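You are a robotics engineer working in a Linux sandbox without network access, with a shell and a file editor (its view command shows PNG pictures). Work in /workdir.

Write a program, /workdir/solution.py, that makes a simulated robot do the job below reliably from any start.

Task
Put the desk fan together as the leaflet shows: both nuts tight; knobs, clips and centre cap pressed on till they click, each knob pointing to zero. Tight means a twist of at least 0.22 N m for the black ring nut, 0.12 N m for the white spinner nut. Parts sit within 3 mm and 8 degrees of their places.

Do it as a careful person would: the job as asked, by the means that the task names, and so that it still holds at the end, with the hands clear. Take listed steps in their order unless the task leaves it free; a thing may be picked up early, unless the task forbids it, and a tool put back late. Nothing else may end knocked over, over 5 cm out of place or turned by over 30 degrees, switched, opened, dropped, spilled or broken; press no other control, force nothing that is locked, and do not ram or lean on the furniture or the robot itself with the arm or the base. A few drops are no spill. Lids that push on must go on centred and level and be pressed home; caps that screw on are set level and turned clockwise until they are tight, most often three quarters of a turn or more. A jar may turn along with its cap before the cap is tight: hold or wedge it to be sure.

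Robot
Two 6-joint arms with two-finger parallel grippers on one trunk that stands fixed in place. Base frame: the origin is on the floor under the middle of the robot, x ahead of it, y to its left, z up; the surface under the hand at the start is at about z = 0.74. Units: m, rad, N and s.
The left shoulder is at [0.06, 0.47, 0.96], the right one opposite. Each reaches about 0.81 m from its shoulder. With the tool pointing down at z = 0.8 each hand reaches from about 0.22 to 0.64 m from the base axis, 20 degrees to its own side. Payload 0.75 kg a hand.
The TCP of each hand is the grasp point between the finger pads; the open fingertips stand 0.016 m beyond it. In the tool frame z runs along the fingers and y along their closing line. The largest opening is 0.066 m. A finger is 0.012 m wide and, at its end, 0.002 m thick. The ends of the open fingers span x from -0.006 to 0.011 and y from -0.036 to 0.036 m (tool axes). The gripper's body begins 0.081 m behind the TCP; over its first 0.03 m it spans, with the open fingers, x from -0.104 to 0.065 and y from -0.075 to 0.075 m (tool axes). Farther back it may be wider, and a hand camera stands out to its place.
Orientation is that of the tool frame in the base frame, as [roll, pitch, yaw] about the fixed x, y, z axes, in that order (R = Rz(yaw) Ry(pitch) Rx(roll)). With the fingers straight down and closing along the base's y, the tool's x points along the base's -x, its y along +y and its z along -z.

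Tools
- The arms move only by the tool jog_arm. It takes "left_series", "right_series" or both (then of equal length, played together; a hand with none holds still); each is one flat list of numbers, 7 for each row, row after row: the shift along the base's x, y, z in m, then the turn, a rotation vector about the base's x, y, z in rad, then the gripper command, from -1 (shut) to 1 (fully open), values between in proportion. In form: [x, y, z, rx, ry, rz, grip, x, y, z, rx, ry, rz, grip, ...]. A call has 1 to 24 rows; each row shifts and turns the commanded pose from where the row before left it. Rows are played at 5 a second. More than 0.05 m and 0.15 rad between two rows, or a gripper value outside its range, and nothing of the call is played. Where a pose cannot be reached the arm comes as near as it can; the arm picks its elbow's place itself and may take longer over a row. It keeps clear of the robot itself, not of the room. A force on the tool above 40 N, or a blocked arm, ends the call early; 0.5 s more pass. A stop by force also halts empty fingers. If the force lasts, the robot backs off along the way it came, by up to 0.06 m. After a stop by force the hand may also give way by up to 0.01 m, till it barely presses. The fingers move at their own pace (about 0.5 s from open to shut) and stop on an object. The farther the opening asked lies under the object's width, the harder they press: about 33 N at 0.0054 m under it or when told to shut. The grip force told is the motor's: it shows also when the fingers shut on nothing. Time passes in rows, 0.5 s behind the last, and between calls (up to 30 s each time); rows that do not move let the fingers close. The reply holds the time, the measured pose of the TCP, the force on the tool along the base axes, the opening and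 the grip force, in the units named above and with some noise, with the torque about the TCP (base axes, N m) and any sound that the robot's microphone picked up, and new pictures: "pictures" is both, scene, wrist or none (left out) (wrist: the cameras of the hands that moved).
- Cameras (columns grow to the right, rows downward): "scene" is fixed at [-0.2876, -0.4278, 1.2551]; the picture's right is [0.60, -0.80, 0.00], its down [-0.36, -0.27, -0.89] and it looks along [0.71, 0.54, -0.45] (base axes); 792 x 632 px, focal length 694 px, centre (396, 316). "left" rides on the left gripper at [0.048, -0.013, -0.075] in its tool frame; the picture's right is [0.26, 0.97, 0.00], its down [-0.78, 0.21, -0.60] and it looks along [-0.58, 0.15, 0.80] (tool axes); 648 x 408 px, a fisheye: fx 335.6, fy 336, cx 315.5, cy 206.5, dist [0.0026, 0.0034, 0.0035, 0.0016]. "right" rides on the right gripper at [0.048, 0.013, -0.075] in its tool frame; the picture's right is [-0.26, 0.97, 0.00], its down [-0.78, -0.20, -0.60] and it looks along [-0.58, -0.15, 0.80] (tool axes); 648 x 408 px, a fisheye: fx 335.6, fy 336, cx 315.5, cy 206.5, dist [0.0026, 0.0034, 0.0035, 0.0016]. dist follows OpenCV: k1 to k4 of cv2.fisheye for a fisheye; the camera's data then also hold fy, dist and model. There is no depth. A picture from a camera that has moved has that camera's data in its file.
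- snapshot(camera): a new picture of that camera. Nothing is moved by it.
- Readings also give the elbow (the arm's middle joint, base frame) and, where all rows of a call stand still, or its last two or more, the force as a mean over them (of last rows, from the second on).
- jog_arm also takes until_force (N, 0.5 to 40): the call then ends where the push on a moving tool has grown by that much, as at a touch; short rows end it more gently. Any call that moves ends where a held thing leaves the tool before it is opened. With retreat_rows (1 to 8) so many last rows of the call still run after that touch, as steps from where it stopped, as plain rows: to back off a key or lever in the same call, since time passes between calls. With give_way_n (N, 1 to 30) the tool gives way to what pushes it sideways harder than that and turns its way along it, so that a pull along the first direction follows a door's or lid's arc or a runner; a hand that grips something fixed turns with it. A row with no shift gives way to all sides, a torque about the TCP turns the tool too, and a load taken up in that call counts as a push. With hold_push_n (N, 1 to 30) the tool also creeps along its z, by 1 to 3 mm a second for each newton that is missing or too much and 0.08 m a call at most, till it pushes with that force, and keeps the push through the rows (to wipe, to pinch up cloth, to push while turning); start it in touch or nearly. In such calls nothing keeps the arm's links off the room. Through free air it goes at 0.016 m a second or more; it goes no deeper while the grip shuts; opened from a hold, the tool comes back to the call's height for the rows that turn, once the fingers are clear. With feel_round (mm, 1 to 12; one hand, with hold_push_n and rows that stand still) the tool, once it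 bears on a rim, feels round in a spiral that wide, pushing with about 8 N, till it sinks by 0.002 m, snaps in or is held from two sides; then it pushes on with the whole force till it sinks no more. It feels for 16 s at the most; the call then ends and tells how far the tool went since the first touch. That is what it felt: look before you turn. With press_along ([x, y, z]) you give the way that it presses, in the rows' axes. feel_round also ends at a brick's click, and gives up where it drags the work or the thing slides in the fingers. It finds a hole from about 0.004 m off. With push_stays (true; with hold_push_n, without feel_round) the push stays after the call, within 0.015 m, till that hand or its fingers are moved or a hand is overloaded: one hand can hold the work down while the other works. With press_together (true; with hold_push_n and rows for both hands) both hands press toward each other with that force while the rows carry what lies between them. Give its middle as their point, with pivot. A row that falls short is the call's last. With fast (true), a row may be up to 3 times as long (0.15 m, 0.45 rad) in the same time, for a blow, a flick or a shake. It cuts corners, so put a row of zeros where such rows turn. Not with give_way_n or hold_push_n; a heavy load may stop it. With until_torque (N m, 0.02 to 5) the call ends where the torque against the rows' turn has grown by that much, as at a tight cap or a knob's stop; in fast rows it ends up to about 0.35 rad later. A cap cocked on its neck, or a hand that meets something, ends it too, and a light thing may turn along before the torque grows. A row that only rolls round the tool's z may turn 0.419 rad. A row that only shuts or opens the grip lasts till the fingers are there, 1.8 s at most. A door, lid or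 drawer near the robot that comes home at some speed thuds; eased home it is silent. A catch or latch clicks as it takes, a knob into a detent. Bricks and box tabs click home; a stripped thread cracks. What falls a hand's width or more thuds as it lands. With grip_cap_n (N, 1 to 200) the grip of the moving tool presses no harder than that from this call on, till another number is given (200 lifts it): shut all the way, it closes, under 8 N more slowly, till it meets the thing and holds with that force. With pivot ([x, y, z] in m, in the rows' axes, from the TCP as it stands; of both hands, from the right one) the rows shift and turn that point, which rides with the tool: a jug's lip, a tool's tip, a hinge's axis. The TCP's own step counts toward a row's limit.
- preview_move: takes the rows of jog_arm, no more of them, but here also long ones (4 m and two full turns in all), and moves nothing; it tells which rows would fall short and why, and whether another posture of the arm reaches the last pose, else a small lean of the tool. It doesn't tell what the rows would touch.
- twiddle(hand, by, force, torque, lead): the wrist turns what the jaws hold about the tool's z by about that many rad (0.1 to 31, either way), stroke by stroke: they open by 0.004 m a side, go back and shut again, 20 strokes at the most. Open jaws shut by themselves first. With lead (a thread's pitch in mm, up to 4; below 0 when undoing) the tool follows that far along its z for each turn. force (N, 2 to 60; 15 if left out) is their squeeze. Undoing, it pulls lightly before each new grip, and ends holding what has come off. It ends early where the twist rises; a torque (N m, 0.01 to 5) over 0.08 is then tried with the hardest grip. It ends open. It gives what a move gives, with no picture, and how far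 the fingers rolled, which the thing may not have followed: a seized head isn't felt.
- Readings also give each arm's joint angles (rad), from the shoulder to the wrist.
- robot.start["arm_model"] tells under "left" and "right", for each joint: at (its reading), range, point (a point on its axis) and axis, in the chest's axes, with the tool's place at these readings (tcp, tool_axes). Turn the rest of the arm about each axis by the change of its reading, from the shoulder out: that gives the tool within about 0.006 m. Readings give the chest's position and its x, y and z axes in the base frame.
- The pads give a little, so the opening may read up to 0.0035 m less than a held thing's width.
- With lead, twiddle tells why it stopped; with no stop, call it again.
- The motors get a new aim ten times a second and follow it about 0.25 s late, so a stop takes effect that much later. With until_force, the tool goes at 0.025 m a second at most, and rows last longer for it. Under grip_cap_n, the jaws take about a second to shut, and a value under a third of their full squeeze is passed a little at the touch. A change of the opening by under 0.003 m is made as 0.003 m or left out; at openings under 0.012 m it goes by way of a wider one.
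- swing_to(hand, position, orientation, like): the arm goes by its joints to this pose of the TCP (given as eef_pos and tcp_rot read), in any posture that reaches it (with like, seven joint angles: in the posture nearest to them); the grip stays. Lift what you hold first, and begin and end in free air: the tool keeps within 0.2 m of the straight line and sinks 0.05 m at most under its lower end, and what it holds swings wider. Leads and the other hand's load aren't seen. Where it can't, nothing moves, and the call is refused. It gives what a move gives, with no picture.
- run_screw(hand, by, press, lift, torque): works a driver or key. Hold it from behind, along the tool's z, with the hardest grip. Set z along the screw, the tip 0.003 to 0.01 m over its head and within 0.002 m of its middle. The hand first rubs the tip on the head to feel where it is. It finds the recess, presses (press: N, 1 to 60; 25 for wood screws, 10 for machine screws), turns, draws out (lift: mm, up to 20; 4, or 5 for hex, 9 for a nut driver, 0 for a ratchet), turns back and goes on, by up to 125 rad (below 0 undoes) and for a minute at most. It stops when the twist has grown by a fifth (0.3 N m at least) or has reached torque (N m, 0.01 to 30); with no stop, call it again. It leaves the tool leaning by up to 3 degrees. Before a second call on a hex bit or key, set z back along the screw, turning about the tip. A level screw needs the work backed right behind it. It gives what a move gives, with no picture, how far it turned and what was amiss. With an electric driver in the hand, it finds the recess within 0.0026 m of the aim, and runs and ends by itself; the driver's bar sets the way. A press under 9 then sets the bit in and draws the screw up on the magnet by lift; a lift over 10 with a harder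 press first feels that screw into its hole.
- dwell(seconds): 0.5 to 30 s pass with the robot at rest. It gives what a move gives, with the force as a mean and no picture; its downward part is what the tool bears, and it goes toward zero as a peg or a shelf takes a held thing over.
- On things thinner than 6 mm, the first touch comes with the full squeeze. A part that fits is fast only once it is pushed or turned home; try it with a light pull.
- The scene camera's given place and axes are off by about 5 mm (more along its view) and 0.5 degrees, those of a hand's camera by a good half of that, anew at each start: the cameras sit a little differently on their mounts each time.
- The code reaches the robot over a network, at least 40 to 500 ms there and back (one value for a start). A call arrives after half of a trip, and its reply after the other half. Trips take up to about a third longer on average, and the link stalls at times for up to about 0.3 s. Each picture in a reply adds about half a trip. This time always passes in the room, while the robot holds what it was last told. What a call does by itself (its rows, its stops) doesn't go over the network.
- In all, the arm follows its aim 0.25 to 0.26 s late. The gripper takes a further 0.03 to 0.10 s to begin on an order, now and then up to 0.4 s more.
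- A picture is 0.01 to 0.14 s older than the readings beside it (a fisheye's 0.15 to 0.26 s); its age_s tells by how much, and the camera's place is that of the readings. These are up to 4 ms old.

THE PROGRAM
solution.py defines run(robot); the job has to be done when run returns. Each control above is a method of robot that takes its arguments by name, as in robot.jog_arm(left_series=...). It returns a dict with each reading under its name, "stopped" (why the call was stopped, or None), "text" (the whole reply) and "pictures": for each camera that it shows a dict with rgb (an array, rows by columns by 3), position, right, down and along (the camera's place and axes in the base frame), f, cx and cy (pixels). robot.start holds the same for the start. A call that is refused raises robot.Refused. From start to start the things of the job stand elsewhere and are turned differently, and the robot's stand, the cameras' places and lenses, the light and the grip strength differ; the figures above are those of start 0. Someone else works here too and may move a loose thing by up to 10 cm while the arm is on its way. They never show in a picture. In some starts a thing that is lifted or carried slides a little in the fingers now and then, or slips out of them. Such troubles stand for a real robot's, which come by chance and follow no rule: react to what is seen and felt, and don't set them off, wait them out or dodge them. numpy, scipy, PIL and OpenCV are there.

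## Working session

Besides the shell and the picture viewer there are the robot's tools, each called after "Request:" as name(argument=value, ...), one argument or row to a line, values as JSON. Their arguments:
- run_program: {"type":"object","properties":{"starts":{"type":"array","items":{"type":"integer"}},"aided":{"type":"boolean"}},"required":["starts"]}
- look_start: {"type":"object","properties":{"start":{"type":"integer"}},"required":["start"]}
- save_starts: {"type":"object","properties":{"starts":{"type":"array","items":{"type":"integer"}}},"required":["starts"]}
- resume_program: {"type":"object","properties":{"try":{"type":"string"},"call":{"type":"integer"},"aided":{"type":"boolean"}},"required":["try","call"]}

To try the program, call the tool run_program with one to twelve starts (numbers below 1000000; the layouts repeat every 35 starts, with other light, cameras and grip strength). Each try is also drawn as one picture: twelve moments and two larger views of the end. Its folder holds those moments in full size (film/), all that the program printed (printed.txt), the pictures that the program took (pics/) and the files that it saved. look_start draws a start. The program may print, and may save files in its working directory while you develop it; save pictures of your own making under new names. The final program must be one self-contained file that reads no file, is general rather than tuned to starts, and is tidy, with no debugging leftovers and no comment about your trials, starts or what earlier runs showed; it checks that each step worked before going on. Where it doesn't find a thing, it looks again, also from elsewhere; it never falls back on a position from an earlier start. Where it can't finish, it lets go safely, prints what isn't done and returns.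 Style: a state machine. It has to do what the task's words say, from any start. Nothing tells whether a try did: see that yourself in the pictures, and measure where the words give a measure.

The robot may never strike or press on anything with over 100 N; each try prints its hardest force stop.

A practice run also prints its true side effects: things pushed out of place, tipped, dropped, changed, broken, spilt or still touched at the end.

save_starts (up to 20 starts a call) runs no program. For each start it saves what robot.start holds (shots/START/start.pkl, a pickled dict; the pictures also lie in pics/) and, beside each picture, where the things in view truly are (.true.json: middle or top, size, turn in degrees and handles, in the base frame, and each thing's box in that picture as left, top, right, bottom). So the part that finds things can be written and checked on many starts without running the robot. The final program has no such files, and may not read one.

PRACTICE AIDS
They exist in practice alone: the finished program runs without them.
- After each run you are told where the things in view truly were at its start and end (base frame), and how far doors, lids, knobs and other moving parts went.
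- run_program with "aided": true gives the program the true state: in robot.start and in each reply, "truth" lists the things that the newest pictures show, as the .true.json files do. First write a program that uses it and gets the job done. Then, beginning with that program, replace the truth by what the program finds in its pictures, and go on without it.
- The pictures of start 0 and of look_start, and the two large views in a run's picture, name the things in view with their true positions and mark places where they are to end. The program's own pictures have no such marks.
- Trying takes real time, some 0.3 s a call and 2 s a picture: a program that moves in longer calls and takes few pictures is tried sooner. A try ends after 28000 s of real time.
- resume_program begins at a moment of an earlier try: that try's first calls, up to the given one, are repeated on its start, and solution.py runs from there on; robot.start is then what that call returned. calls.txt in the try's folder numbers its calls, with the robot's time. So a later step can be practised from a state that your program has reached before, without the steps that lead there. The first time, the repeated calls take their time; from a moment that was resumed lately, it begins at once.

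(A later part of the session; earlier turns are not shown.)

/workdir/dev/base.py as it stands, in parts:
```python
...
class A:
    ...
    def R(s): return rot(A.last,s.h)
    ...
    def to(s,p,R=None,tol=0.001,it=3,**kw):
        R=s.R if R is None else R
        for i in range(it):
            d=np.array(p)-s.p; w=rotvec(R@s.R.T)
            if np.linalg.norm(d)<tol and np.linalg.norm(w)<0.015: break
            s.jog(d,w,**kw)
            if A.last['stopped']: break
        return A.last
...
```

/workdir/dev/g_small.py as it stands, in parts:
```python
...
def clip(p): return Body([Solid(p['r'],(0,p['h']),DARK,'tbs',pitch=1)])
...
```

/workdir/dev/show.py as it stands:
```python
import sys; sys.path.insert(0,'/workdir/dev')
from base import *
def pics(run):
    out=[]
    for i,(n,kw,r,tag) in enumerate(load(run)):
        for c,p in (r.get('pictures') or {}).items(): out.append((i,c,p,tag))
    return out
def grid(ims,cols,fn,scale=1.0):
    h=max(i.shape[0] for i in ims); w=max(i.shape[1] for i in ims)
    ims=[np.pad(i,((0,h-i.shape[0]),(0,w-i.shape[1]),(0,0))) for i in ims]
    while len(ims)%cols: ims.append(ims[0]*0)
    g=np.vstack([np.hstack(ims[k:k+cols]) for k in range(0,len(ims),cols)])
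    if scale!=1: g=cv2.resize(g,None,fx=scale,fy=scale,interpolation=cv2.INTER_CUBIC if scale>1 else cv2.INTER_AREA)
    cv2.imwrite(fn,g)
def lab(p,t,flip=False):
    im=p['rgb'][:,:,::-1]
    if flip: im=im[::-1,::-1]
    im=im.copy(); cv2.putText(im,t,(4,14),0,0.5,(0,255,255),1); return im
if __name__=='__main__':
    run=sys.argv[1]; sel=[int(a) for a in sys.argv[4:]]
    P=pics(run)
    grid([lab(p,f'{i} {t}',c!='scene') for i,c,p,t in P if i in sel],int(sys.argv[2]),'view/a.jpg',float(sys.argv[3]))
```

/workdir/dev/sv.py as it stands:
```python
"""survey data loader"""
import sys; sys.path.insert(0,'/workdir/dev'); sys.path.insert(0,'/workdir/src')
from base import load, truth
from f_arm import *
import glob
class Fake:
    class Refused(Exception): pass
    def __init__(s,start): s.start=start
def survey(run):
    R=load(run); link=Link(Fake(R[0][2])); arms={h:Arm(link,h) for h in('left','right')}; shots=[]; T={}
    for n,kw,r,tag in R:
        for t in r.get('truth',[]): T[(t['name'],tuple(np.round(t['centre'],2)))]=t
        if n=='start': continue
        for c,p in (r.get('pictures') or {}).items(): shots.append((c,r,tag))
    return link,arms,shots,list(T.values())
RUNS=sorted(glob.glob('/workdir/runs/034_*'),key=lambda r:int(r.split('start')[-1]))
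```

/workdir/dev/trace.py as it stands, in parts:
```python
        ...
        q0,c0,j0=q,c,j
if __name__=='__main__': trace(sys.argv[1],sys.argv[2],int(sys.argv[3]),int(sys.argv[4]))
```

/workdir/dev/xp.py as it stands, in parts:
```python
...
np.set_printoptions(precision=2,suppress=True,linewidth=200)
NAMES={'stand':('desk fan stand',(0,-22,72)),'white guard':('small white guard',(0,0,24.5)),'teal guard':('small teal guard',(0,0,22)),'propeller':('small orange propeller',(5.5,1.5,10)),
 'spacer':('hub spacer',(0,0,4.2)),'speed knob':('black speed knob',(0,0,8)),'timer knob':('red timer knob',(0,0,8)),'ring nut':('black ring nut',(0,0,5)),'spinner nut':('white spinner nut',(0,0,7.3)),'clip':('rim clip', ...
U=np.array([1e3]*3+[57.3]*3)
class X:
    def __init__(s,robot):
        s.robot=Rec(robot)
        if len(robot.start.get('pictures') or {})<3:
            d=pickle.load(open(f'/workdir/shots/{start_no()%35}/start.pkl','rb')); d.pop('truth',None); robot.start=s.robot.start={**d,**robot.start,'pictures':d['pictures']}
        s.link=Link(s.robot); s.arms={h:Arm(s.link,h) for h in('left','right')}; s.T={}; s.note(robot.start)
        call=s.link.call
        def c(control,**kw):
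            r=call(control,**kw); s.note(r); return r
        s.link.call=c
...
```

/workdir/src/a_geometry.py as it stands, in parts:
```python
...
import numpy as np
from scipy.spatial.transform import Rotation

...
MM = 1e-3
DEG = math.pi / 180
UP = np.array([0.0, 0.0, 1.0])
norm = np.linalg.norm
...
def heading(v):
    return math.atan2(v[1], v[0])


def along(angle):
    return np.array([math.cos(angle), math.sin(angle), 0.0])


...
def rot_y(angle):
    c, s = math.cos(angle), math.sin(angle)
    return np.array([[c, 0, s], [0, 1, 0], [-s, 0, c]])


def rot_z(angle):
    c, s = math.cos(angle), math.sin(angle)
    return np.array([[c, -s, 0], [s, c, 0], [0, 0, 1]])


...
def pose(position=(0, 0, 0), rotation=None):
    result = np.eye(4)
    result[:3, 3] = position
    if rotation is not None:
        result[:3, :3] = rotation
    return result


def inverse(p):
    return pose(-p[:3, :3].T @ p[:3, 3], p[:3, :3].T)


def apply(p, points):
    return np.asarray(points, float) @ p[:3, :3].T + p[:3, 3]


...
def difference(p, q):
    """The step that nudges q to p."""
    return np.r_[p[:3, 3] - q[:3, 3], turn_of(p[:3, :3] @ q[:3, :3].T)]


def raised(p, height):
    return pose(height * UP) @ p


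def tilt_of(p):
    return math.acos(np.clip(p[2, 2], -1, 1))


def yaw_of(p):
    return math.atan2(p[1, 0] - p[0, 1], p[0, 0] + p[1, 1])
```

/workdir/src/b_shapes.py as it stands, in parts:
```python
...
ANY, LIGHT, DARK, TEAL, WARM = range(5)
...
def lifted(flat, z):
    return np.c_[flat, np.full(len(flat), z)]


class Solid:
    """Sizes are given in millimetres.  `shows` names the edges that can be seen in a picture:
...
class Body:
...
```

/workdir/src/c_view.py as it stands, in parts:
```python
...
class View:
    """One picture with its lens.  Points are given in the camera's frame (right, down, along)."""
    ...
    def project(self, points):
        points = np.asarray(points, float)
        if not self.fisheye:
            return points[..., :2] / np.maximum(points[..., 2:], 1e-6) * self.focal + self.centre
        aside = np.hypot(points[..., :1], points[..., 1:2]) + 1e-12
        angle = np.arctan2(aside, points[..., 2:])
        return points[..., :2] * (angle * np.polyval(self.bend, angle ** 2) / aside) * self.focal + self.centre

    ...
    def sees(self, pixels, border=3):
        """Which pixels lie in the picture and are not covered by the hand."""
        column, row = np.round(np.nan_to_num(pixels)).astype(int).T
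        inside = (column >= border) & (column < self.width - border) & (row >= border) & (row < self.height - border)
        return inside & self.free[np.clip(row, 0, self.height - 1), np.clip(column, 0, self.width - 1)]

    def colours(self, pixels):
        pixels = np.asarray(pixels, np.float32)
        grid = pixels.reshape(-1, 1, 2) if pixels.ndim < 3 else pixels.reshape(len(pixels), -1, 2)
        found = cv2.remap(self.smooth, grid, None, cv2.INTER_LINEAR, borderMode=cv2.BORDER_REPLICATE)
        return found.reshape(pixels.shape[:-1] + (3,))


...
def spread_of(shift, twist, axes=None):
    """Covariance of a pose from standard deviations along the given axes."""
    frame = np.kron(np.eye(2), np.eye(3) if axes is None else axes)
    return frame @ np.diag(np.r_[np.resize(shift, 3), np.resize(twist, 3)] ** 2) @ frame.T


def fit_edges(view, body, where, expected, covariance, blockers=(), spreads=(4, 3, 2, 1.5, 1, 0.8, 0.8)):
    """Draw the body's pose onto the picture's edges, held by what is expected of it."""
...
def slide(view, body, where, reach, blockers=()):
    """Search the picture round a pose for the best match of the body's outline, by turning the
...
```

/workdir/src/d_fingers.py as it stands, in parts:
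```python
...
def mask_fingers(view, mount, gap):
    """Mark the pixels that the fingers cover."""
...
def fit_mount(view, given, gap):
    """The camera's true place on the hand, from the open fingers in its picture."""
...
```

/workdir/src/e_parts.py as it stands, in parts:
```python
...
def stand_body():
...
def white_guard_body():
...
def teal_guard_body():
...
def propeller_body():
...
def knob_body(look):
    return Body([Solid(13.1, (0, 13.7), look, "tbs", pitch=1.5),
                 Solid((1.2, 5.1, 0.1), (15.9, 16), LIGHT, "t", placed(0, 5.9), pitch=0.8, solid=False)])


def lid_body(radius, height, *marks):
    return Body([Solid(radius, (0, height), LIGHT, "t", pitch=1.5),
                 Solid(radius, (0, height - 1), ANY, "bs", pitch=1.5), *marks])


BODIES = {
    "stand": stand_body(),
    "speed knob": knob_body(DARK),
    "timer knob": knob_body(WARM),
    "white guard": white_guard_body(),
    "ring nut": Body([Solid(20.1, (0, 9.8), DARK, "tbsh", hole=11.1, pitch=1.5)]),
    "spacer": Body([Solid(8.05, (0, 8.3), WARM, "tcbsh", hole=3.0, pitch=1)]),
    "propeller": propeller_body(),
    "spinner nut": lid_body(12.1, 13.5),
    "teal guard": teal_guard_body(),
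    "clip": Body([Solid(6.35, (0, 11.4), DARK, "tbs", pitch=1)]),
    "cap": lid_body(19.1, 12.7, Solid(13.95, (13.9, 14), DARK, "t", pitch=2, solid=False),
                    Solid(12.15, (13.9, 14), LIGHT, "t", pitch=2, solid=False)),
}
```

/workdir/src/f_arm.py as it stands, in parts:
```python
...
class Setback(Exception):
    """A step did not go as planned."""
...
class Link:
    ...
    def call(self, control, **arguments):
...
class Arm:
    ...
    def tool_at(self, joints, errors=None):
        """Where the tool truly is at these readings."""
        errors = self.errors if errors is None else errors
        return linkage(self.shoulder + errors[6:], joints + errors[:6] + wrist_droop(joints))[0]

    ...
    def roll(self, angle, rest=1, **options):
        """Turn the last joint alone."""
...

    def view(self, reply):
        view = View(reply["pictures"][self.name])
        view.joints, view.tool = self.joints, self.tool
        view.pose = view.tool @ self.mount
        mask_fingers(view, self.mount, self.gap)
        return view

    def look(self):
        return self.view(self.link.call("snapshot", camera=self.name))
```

View /workdir/view/a.jpg

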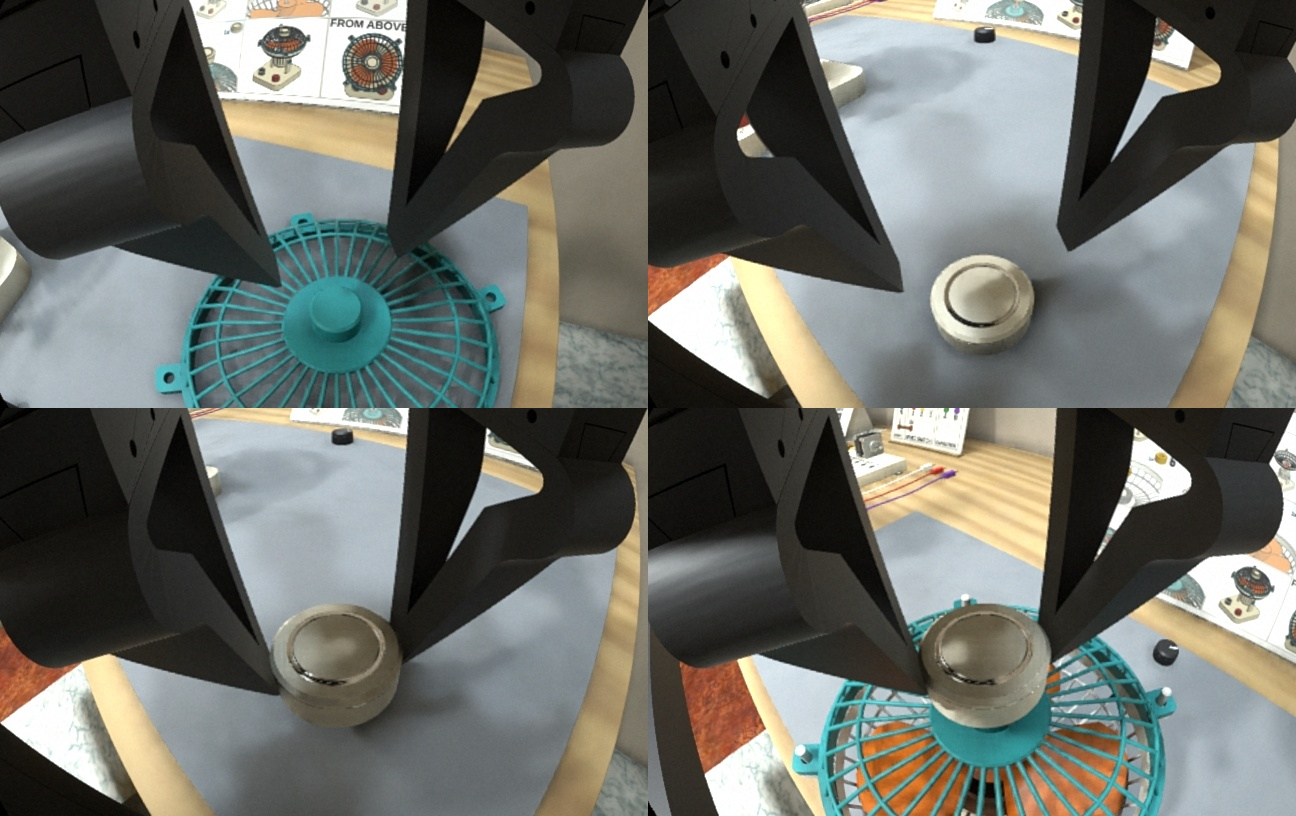

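```bash
cd /workdir && python3 - <<'E'
s=open('src/e_parts.py').read()
s=s[:s.index('def lid_body')]+'''def lid_body(radius, height, *marks):
    return Body([Solid(radius, (0, height), ANY, "t", pitch=1.5),
                 Solid(radius, (0, height - 1), ANY, "bs", pitch=1.5), *marks])


def hoops(*rings):
    """Thin rings, as (radius, height) pairs, that stand in for a guard's wires."""
    return [Solid(radius, (z - 1, z), hole=radius - 1) for radius, z in rings]


class Kind:
    """A sort of part.  Sizes are given in millimetres.
    tint: the mix of log colours in which it stands out from what lies round it
    band: the radii just inside and well outside its outline, and the height at which they lie
    period: the turn in degrees after which it looks the same, 0 if it is round
    hold: the width between the pads, the height of their middle, and of the fingertips"""

    def __init__(self, name, body, radius, height, tint, hold, period=0, band=None, bulk=()):
        self.name, self.body, self.tint, self.period = name, body, np.array(tint, np.float32), period
        self.radius, self.height = radius * MM, height * MM
        self.small = band is None
        self.band = np.array(band or (0.65 * radius, 1.1 * radius + 6, 10)) * MM
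        self.width, self.hold_z, self.tips_z = np.array(hold) * MM
        solids = [solid for solid in body.solids if solid.solid] + list(bulk)
        self.skin = np.concatenate([solid.skin(5 * MM) for solid in solids]
                                   + [solid.rows[0] for solid in body.solids if isinstance(solid, Wire)])


BLACK, WHITE = (-0.4, -0.4, -0.4), (0, 0.6, 2.4)
STAND = Kind("stand", stand_body(), 104, 144, WHITE, (53.8, 82, 73), 360, (48, 105, 30))
SPEED_KNOB = Kind("speed knob", knob_body(DARK), 13.1, 16, BLACK, (26.2, 10, 5), 360)
TIMER_KNOB = Kind("timer knob", knob_body(WARM), 13.1, 16, (1, -1, 0), (26.2, 10, 5), 360)
WHITE_GUARD = Kind("white guard", white_guard_body(), 92, 49, WHITE, (4.7, 32, 28.3), 90, (74, 84, 30),
                   hoops((50, 5), (62, 10), (71, 20)))
RING_NUT = Kind("ring nut", Body([Solid(20.1, (0, 9.8), DARK, "tbsh", hole=11.1, pitch=1.5)]),
                20.1, 10, BLACK, (39.5, 5.5, 2))
SPACER = Kind("spacer", Body([Solid(8.05, (0, 8.3), WARM, "tcbsh", hole=3.0, pitch=1)]),
              8.05, 8.3, (-0.3, 1.5, -1.2), (16.1, 5, 2.2))
PROPELLER = Kind("propeller", propeller_body(), 63, 20, (1.5, -1, -0.5), (30.2, 17, 13.8), 120, (42, 72, 10))
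SPINNER_NUT = Kind("spinner nut", lid_body(12.1, 13.5), 12.1, 14.5, WHITE, (24.2, 8, 4))
TEAL_GUARD = Kind("teal guard", teal_guard_body(), 92, 44, (-2, 1, 1), (19.6, 39, 35.3), 90, (70, 100, 30),
                  hoops((76, 14), (70, 22), (60, 28), (45, 32), (33, 33)))
CLIP = Kind("clip", Body([Solid(6.35, (0, 11.4), DARK, "tbs", pitch=1)]), 6.35, 12.6, BLACK, (12.7, 8.5, 4.5))
CAP = Kind("centre cap", lid_body(19.1, 12.7, Solid(13.95, (13.9, 14), DARK, "t", pitch=2, solid=False),
                                  Solid(12.15, (13.9, 14), LIGHT, "t", pitch=2, solid=False)),
           19.1, 14, WHITE, (38.2, 8, 4))
KNOBS, NUTS, GUARDS = (SPEED_KNOB, TIMER_KNOB), (RING_NUT, SPINNER_NUT), (WHITE_GUARD, TEAL_GUARD)


class Thing:
    """One part and where it lies."""

    def __init__(self, kind, where):
        self.kind, self.pose = kind, where

    @property
    def middle(self):
        return apply(self.pose, UP * self.kind.height / 2)

    @property
    def upright(self):
        return tilt_of(self.pose) < 7 * DEG

    @property
    def skin(self):
        return apply(self.pose, self.kind.skin)
'''
open('src/e_parts.py','w').write(s)
s=open('dev/xp.py').read()
if 'BODIES=' not in s:
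    s=s.replace("U=np.array(","BODIES={k.name:k.body for k in(STAND,SPEED_KNOB,TIMER_KNOB,WHITE_GUARD,RING_NUT,SPACER,PROPELLER,SPINNER_NUT,TEAL_GUARD,CLIP,CAP)}; BODIES['cap']=CAP.body\nU=np.array(",1)
open('dev/xp.py','w').write(s)
s=open('src/c_view.py').read()
s+='''

def sight(view, body, guesses, shift, twist, reach=0.0, blockers=(), tries=3):
    """The best fit near any of the guessed poses, all in the base frame.  Shift and twist say how
    far it may be from its guess, and the reach how far round each guess the picture is searched."""
    back = inverse(view.pose)
    blockers = [(other, back @ where) for other, where in blockers]
    covariance = spread_of(shift, twist, back[:3, :3])
    starts = [(0.0, back @ guess, back @ guess) for guess in guesses]
    if reach:
        pixels = reach * view.focal[0] / norm(starts[0][1][:3, 3])
        starts = [(*slide(view, body, guess, pixels, blockers), guess) for _, _, guess in starts]
        starts = sorted(starts, key=lambda start: -start[0])[:tries]
    fits = [fit_edges(view, body, start, guess, covariance, blockers) for _, start, guess in starts]
    best = max(fits, key=lambda fit: fit.support)
    best.pose = view.pose @ best.where
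    return best
'''
open('src/c_view.py','w').write(s)
s=open('src/f_arm.py').read()
s=s[:s.index('    def view(self, reply):')]+'''    def view(self, reply):
        view = View(reply["pictures"][self.name])
        view.arm, view.joints, view.gap = self, self.joints, self.gap
        return self.locate(view)

    def locate(self, view):
        view.pose = self.tool_at(view.joints) @ self.mount
        mask_fingers(view, self.mount, view.gap)
        return view

    def look(self):
        return self.view(self.link.call("snapshot", camera=self.name))
'''
open('src/f_arm.py','w').write(s)
E
cat > src/g_finding.py <<'E'
from f_arm import *  # BUILD-DROP

# ----------------------------------------------------------------------------------------------
# Finding things.  Pictures are laid flat onto a map of the table; a part's colour and size tell
# where it may be, and its edges tell how it lies.
# ----------------------------------------------------------------------------------------------

TABLE_Z, BOARD_Z = 0.74, 0.748
BOARD_HALF = np.array([0.175, 0.39])
CELL = 2 * MM
MAP = np.stack(np.meshgrid(np.arange(0.16, 0.76, CELL), np.arange(-0.68, 0.68, CELL), indexing="ij"), -1)


def overhead(view, z):
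    """The picture's log colours on the map at this height; not a number where it shows nothing."""
    points = lifted(MAP.reshape(-1, 2), z)
    pixels = view.project(apply(inverse(view.pose), points))
    offsets = view.pose[:3, 3] - points
    seen = view.sees(pixels) & (offsets[:, 2] > (0.5 if view.fisheye else 0.2) * norm(offsets, axis=1))
    logs = np.log(view.colours(pixels.reshape(MAP.shape)) + 12)
    logs[~seen.reshape(MAP.shape[:2])] = np.nan
    return logs


def standing_out(logs, kind):
    """For each cell, in how many directions the kind's tint is stronger inside its outline than outside."""
    tint = cv2.GaussianBlur(logs @ kind.tint, (0, 0), 2.5 if kind in (STAND, TEAL_GUARD) else 0.6)
    ways = np.array([along(angle)[:2] for angle in np.arange(16) * math.pi / 8])
    inner, outer = (np.array([np.roll(tint, -np.round(way * radius / CELL).astype(int), (0, 1)) for way in ways])
                    for radius in kind.band[:2])
    contrast = np.tanh((inner - outer) / 0.35)
    known = np.isfinite(contrast).sum(0)
    return np.where(known >= 11, np.nansum(contrast, 0) / np.maximum(known, 14), np.nan).astype(np.float32)


def likely_places(maps, kind, count, slack):
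    """The places where the maps agree best that such a part lies, with their scores."""
    total, seen = np.zeros((2, *MAP.shape[:2]), np.float32)
    smear = np.ones((1 + 2 * round(slack / CELL),) * 2, np.uint8)
    for logs in maps:
        score = standing_out(logs, kind)
        known = np.isfinite(score)
        total += known * cv2.dilate(np.nan_to_num(score), smear)
        seen += known
    scores = cv2.GaussianBlur(total / (seen + 0.4), (0, 0), slack / CELL)
    places = []
    for _ in range(count):
        best = np.unravel_index(np.argmax(scores), scores.shape)
        places.append((MAP[best], float(scores[best])))
        scores[norm(MAP - MAP[best], axis=-1) < max(kind.radius, 10 * MM)] = 0
    return places


class Board:
    """The grey board that the parts lie on or next to."""

    def __init__(self, views):
        slopes = []
        for view in views:
            blue = cv2.GaussianBlur(overhead(view, BOARD_Z) @ np.float32([-1, 0, 1]), (0, 0), 1)
            slopes.append(np.clip(np.gradient(blue), -0.05, 0.05))
        slopes = (np.nansum(slopes, 0) / (np.isfinite(slopes).sum(0) + 1)).astype(np.float32)
        middle = (np.array(MAP.shape[:2]) - 1) / 2
        half = np.round(BOARD_HALF / CELL).astype(int)
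        options = []
        for yaw in np.arange(-10, 10.1, 0.5) * DEG:
            spin = rot_z(yaw)[:2, :2]
            warp = np.c_[spin.T, middle[::-1] - spin.T @ middle[::-1]]
            score = 0
            for axis in (0, 1):
                slope = cv2.warpAffine(slopes[axis], warp, MAP.shape[1::-1], flags=cv2.INTER_LINEAR | cv2.WARP_INVERSE_MAP)
                line = cv2.blur(slope, (2 * half[1], 1) if axis == 0 else (1, 2 * half[0]), borderType=cv2.BORDER_CONSTANT)
                score = score + np.roll(line, half[axis], axis) - np.roll(line, -half[axis], axis)
            best = np.unravel_index(np.argmax(score), score.shape)
            options.append((score[best], yaw, MAP[0, 0] + (middle + spin @ (best - middle)) * CELL))
        _, yaw, centre = max(options, key=lambda option: option[0])
        self.pose = pose([*centre, BOARD_Z], rot_z(yaw))

    def local(self, points):
        return (np.asarray(points)[..., :2] - self.pose[:2, 3]) @ self.pose[:2, :2]

    def inset(self, points):
        """How far inside the board's edge these points lie."""
        return (BOARD_HALF - np.abs(self.local(points))).min(-1)

    def ground(self, points):
        return np.where(self.inset(points) > 0, BOARD_Z, TABLE_Z)

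    def outward(self, point):
        """The heading of the nearest edge."""
        local = self.local(point)
        axis = np.argmin(BOARD_HALF - np.abs(local))
        return heading(self.pose[:2, axis] * np.sign(local[axis]))


def lying(kind, place, rotation, ground):
    """The pose of a part, turned so, whose middle is over the place and whose foot is at that height."""
    where = pose([*place, 0] - rotation[:, 2] * kind.height / 2, rotation)
    return raised(where, ground - apply(where, kind.skin)[:, 2].min())


def ways_to_lie(kind, place, board):
    """Groups of poses in which such a part may rest at the place, each with how far it may tilt from them."""
    step = {STAND: 15, PROPELLER: 12}.get(kind, 6)
    spins = [np.eye(3)] if kind.small else [rot_z(yaw * DEG) for yaw in range(0, kind.period, step)]
    inset = board.inset(place) if board else 1.0
    grounds = [z for z, near in ((BOARD_Z, inset > -6 * MM), (TABLE_Z, inset < 6 * MM - 0.8 * kind.radius)) if near]
    groups = [([lying(kind, place, spin, z) for spin in spins], 0.5 * DEG) for z in grounds]
    if -kind.radius - 6 * MM < inset < 6 * MM:
        out = board.outward(place)
        least = math.asin(min((BOARD_Z - TABLE_Z) / (2 * kind.radius), 1))
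        tips = [rot_z(out) @ rot_y(tilt) for tilt in least * np.array([1.1, 1.5, 1.9]) if tilt < 50 * DEG]
        groups.append(([lying(kind, place, tip @ spin, TABLE_Z) for tip in tips for spin in spins], 4 * DEG))
    if kind.small:
        sides = [rot_z(yaw * DEG) @ rot_y(90 * DEG) for yaw in range(0, 180, 20)]
        groups.append(([lying(kind, place, side, board.ground(place)) for side in sides], 1 * DEG))
    return groups


def examine(view, kind, place, board, reach, blockers=()):
    """How such a part lies near the place, as this picture shows it."""
    fits = [sight(view, kind.body, guesses, (reach, reach, 1 * MM), (tilt, tilt, 10 * DEG), reach, blockers)
            for guesses, tilt in ways_to_lie(kind, place, board)]
    return max(fits, key=lambda fit: fit.support - 0.08 * (tilt_of(fit.pose) > 7 * DEG))


def best_views(views, kind, place):
    """The pictures that show all of the place, the nearest first."""
    rim = lifted(place + kind.band[0] * np.array([along(angle)[:2] for angle in np.arange(8) * math.pi / 4]),
                 BOARD_Z + kind.band[2])
    clear = [view for view in views if view.sees(view.project(apply(inverse(view.pose), rim))).all()]
    return sorted(clear, key=lambda view: norm(view.pose[:3, 3] - rim.mean(0)))


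def find_things(views, kinds, board, blockers=()):
    """The parts of these kinds that the pictures show."""
    heights = {kind.band[2] for kind in kinds}
    maps = {z: [overhead(view, BOARD_Z + z - 3 * MM) for view in views] for z in heights}
    options = []
    for kind in dict.fromkeys(kinds):
        for place, score in likely_places(maps[kind.band[2]], kind, kinds.count(kind) + 2, 3 * MM):
            if score > 0.3 and board.inset(place) > -0.16:
                fits = [examine(view, kind, place, board, 5 * MM + 0.1 * kind.radius, blockers)
                        for view in best_views(views, kind, place)[:2]]
                fit = max(fits, key=lambda fit: fit.support, default=None)
                if fit and fit.support > 0.45:
                    options.append((score * fit.support, Thing(kind, fit.pose), score, fit.support))
    missing, things = list(kinds), []
    for _, thing, *_ in sorted(options, key=lambda option: -option[0]):
        if thing.kind in missing and all(norm(thing.middle - other.middle) > 0.5 * max(thing.kind.radius, other.kind.radius, 20 * MM)
                                         for other in things):
            missing.remove(thing.kind)
            things.append(thing)
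    find_things.options = options
    return things


def find_stand(views):
    """The stand's pose, from cameras that may be some degrees off."""
    maps = [overhead(view, BOARD_Z + STAND.band[2]) for view in views]
    fits = [sight(view, STAND.body, ways_to_lie(STAND, place, None)[0][0], 15 * MM, (3 * DEG, 3 * DEG, 10 * DEG), 50 * MM)
            for place, _ in likely_places(maps, STAND, 2, 10 * MM) for view in best_views(views, STAND, place)[:3]]
    best = max(fits, key=lambda fit: fit.support, default=None)
    find_stand.fits = fits
    if best is None or best.support < 0.45:
        raise Setback("the stand is not in sight")
    return pose([*best.pose[:2, 3], BOARD_Z], rot_z(yaw_of(best.pose)))


def calibrate(arms, views, stand):
    """Find each arm's joint offsets from how the stand shows in its pictures; return the stand's pose."""
    def stand_at(x):
        return pose([*x[:2], BOARD_Z], rot_z(x[2]))

    def misses(x, sightings):
        errors = dict(zip(arms, x[3:].reshape(2, 9)))
        rows = [(errors[arm] - [0, 0, 0, 0, 0, 0, 0, 0, 4 * MM]) / np.repeat([0.04, 2 * MM, 4 * MM], [6, 2, 1]) for arm in arms]
        for view, fit, weight in sightings:
            camera = view.arm.tool_at(view.joints, errors[view.arm]) @ view.arm.mount
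            miss = weight @ difference(inverse(camera) @ stand_at(x), fit.where)
            rows.append(miss / (1 + miss @ miss / 40) ** 0.25)
        return np.concatenate(rows)

    x = np.r_[stand[:2, 3], yaw_of(stand), arms[0].errors, arms[1].errors]
    for reach, twist in ((45 * MM, 4 * DEG), (8 * MM, 1 * DEG)):
        sightings = []
        for view in best_views(views, STAND, stand[:2, 3]):
            guesses = [stand @ pose(rotation=rot_z(yaw)) for yaw in (0, -twist, twist)]
            fit = sight(view, STAND.body, guesses, reach / 2, twist, reach)
            if fit.support > 0.45 and fit.count > 150:
                weight = np.linalg.cholesky(np.linalg.inv(fit.covariance + spread_of(0.3 * MM, 0.002))).T
                sightings.append((view, fit, weight))
        calibrate.log = sightings
        if any(sum(view.arm is arm for view, _, _ in sightings) < 2 for arm in arms):
            raise Setback("too few pictures show the stand")
        x = least_squares(misses, x, x_scale=0.01, args=(sightings,), max_nfev=30).x
        stand = stand_at(x)
        arms[0].errors, arms[1].errors = x[3:].reshape(2, 9)
        for view in views:
            view.arm.locate(view)
    return stand
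E
sed -i 's/^from scipy.spatial.transform import Rotation/from scipy.optimize import least_squares\nfrom scipy.spatial.transform import Rotation/' src/a_geometry.py
cat > dev/t_cal.py <<'E'
from sv import *
from g_finding import *
import time,pickle
np.set_printoptions(precision=1,suppress=True,linewidth=200)
def prep(run,verbose=True):
    link,arms,shots,T=survey(run); V=[]; t0=time.time()
    for c,r,tag in shots:
        if c=='scene': scene=View(r['pictures'][c]); continue
        link.latest=r; v=arms[c].view(r); v.tag=tag; V.append(v)
    sup=[]
    for a in arms.values():
        vs=[v for v in V if v.arm is a]
        F=[fit_mount(v,a.mount,v.gap) for v in vs[3:6]]; a.mount=max(F,key=lambda f:f[1])[0]; sup+=[round(f[1],2) for f in F]
        for v in vs: a.locate(v)
    t1=time.time(); S=find_stand([v for v in V if v.tag=='survey']); t2=time.time()
    t=[t for t in T if t['name']=='desk fan stand'][0]; R=rot_z(t['yaw']*DEG); St=pose(np.array(t['centre'])-R@[0,-.022,.072],R); U=np.array([1e3]*3+[57.3]*3)
    S2=calibrate(list(arms.values()),V,S)
    if verbose: print(run[-7:],'mount',min(sup),'stand',difference(S,St)[[0,1,5]]*U[[0,1,5]],[round(f.support,2) for f in find_stand.fits],'cal',difference(S2,St)[[0,1,5]]*U[[0,1,5]],[(v.arm.name[0],round(f.support,2)) for v,f,w in calibrate.log].__repr__().replace("'",'').replace('(','').replace(')','').replace(', ',' '),round(t1-t0),round(t2-t1),round(time.time()-t2))
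    return arms,V,scene,S2,T
if __name__=='__main__':
    for run in RUNS[int(sys.argv[1])::2]:
        try:
            arms,V,scene,S,T=prep(run); pickle.dump(({h:(a.mount,a.errors) for h,a in arms.items()},S),open(run+'/cal.pkl','wb'))
        except Setback as e: print(run,e,[round(f.support,2) for f in find_stand.fits])
E
cd dev && (python3 t_cal.py 0 > /tmp/o0 2>&1 & python3 t_cal.py 1 > /tmp/o1 2>&1; wait; cat /tmp/o0 /tmp/o1)
```

```text
_start0 mount 0.61 stand [ -5.8 -12.6   3.2] [0.75, 0.73, 0.62, 0.2, 0.18, 0.19] cal [-2.2 -1.3 -0.9] [r 0.67 l 0.79 l 0.77 l 0.75 l 0.68 l 0.75 r 0.74 l 0.81 l 0.73 l 0.77] 0 5 5
/workdir/runs/034_start4 too few pictures show the stand [0.18, 0.19, 0.67, 0.73, 0.71]
start12 mount 0.89 stand [ 5.  -3.2  0.7] [0.73, 0.73, 0.72, 0.25, 0.19] cal [-2.9 -0.8  0. ] [r 0.8 l 0.68 l 0.69 l 0.76 l 0.73 l 0.73 r 0.67 l 0.75 l 0.73 l 0.72] 0 5 5
start18 mount 0.0 stand [-5.8 14.   5.7] [0.67, 0.7, 0.13, 0.21] cal [4.  6.8 0.1] [l 0.78 r 0.77 l 0.78 r 0.68 r 0.76 l 0.78 r 0.66 r 0.7] 0 4 5
/workdir/runs/034_start25 the stand is not in sight [0.31, 0.32, 0.3, 0.21, 0.19]
/workdir/runs/034_start32 the stand is not in sight [0.19, 0.18, 0.16, 0.19, 0.2, 0.23]
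_start2 mount 0.0 stand [ 2.  -0.1 -3.8] [0.11, 0.14, 0.16, 0.77, 0.76, 0.72] cal [-4.1  2.1  0.2] [r 0.77 r 0.66 r 0.78 r 0.74 r 0.75 r 0.64 l 0.71 r 0.77 r 0.76 l 0.74 r 0.76] 0 5 6
/workdir/runs/034_start7 the stand is not in sight [0.13, 0.15, 0.18, 0.12, 0.17, 0.19]
/workdir/runs/034_start14 the stand is not in sight [0.14, 0.18, 0.22, 0.2, 0.14]
start22 mount 0.95 stand [-14.4  25.5   3.2] [0.73, 0.72, 0.77, 0.19, 0.11, 0.14] cal [ 5.  -2.8 -0.3] [r 0.66 l 0.73 r 0.74 l 0.72 l 0.78 l 0.73 r 0.69 l 0.76 l 0.72 l 0.77 r 0.66] 0 5 6
/workdir/runs/034_start30 the stand is not in sight [0.21, 0.22, 0.19, 0.28]
/workdir/runs/034_start33 the stand is not in sight [0.23, 0.23, 0.21, 0.19, 0.17, 0.4]
```

```bash
cd /workdir/dev && cat > t_map.py <<'E'
from t_cal import *
from show import grid
ims=[]
for s in sys.argv[1:]:
    link,arms,shots,T=survey(f'/workdir/runs/034_start{s}'); V=[]
    for c,r,tag in shots:
        if tag!='survey': continue
        link.latest=r; V.append(arms[c].view(r))
    maps=[overhead(v,BOARD_Z+.03) for v in V]
    im=np.nan_to_num(np.exp(np.nanmedian(maps,0))-12).clip(0,255).astype(np.uint8)[:,:,::-1].copy()
    for p,sc in likely_places(maps,STAND,4,.01):
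        c=((p-MAP[0,0])/CELL).astype(int)[::-1]; cv2.circle(im,tuple(map(int,c)),5,(0,0,255),2); print(s,p.round(3).tolist(),round(sc,2),len(best_views(V,STAND,p)))
    ims.append(im[::-1,::-1])
grid(ims,2,'/workdir/view/a.jpg',1)
E
python3 -W ignore t_map.py 7 25 32 30
```

```text
7 [0.534, -0.084] 0.53 4
7 [0.554, -0.39] 0.53 4
7 [0.346, -0.346] 0.5 1
7 [0.45, -0.37] 0.47 1
25 [0.372, -0.484] 0.6 2
25 [0.676, 0.11] 0.54 4
25 [0.476, -0.486] 0.54 3
25 [0.438, -0.092] 0.48 3
32 [0.382, -0.488] 0.53 3
32 [0.486, -0.496] 0.5 3
32 [0.362, -0.168] 0.48 3
32 [0.564, 0.086] 0.47 3
30 [0.35, -0.498] 0.58 2
30 [0.566, 0.07] 0.55 2
30 [0.456, -0.536] 0.5 1
30 [0.528, -0.104] 0.5 4
```

View /workdir/view/a.jpg

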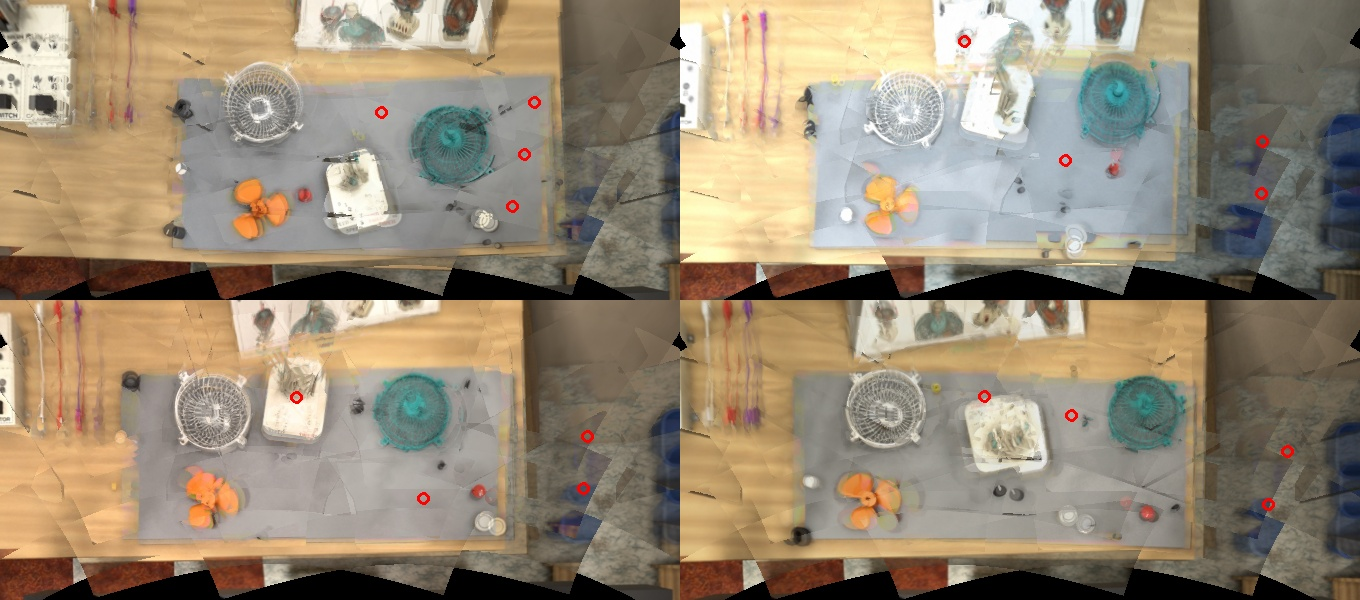

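```bash
cd /workdir/dev && cat > t_map.py <<'E'
from t_cal import *
from show import grid
ims=[]
for s in sys.argv[1:]:
    link,arms,shots,T=survey(f'/workdir/runs/034_start{s}'); V=[]
    for c,r,tag in shots:
        if tag!='survey': continue
        link.latest=r; V.append(arms[c].view(r))
    for v in V[3:6]+V[9:12]:
        m=overhead(v,BOARD_Z+.03); sc=standing_out(m,STAND)
        im=np.nan_to_num(np.exp(m)-12).clip(0,255).astype(np.uint8)[:,:,::-1].copy(); ims.append(im[::-1,::-1][:,130:550])
        g=np.nan_to_num(sc*127+128).clip(0,255).astype(np.uint8); ims.append(np.dstack([g]*3)[::-1,::-1][:,130:550])
grid(ims,4,'/workdir/view/a.jpg',0.8)
E
python3 -W ignore t_map.py 7
```

```text
(no output)
```

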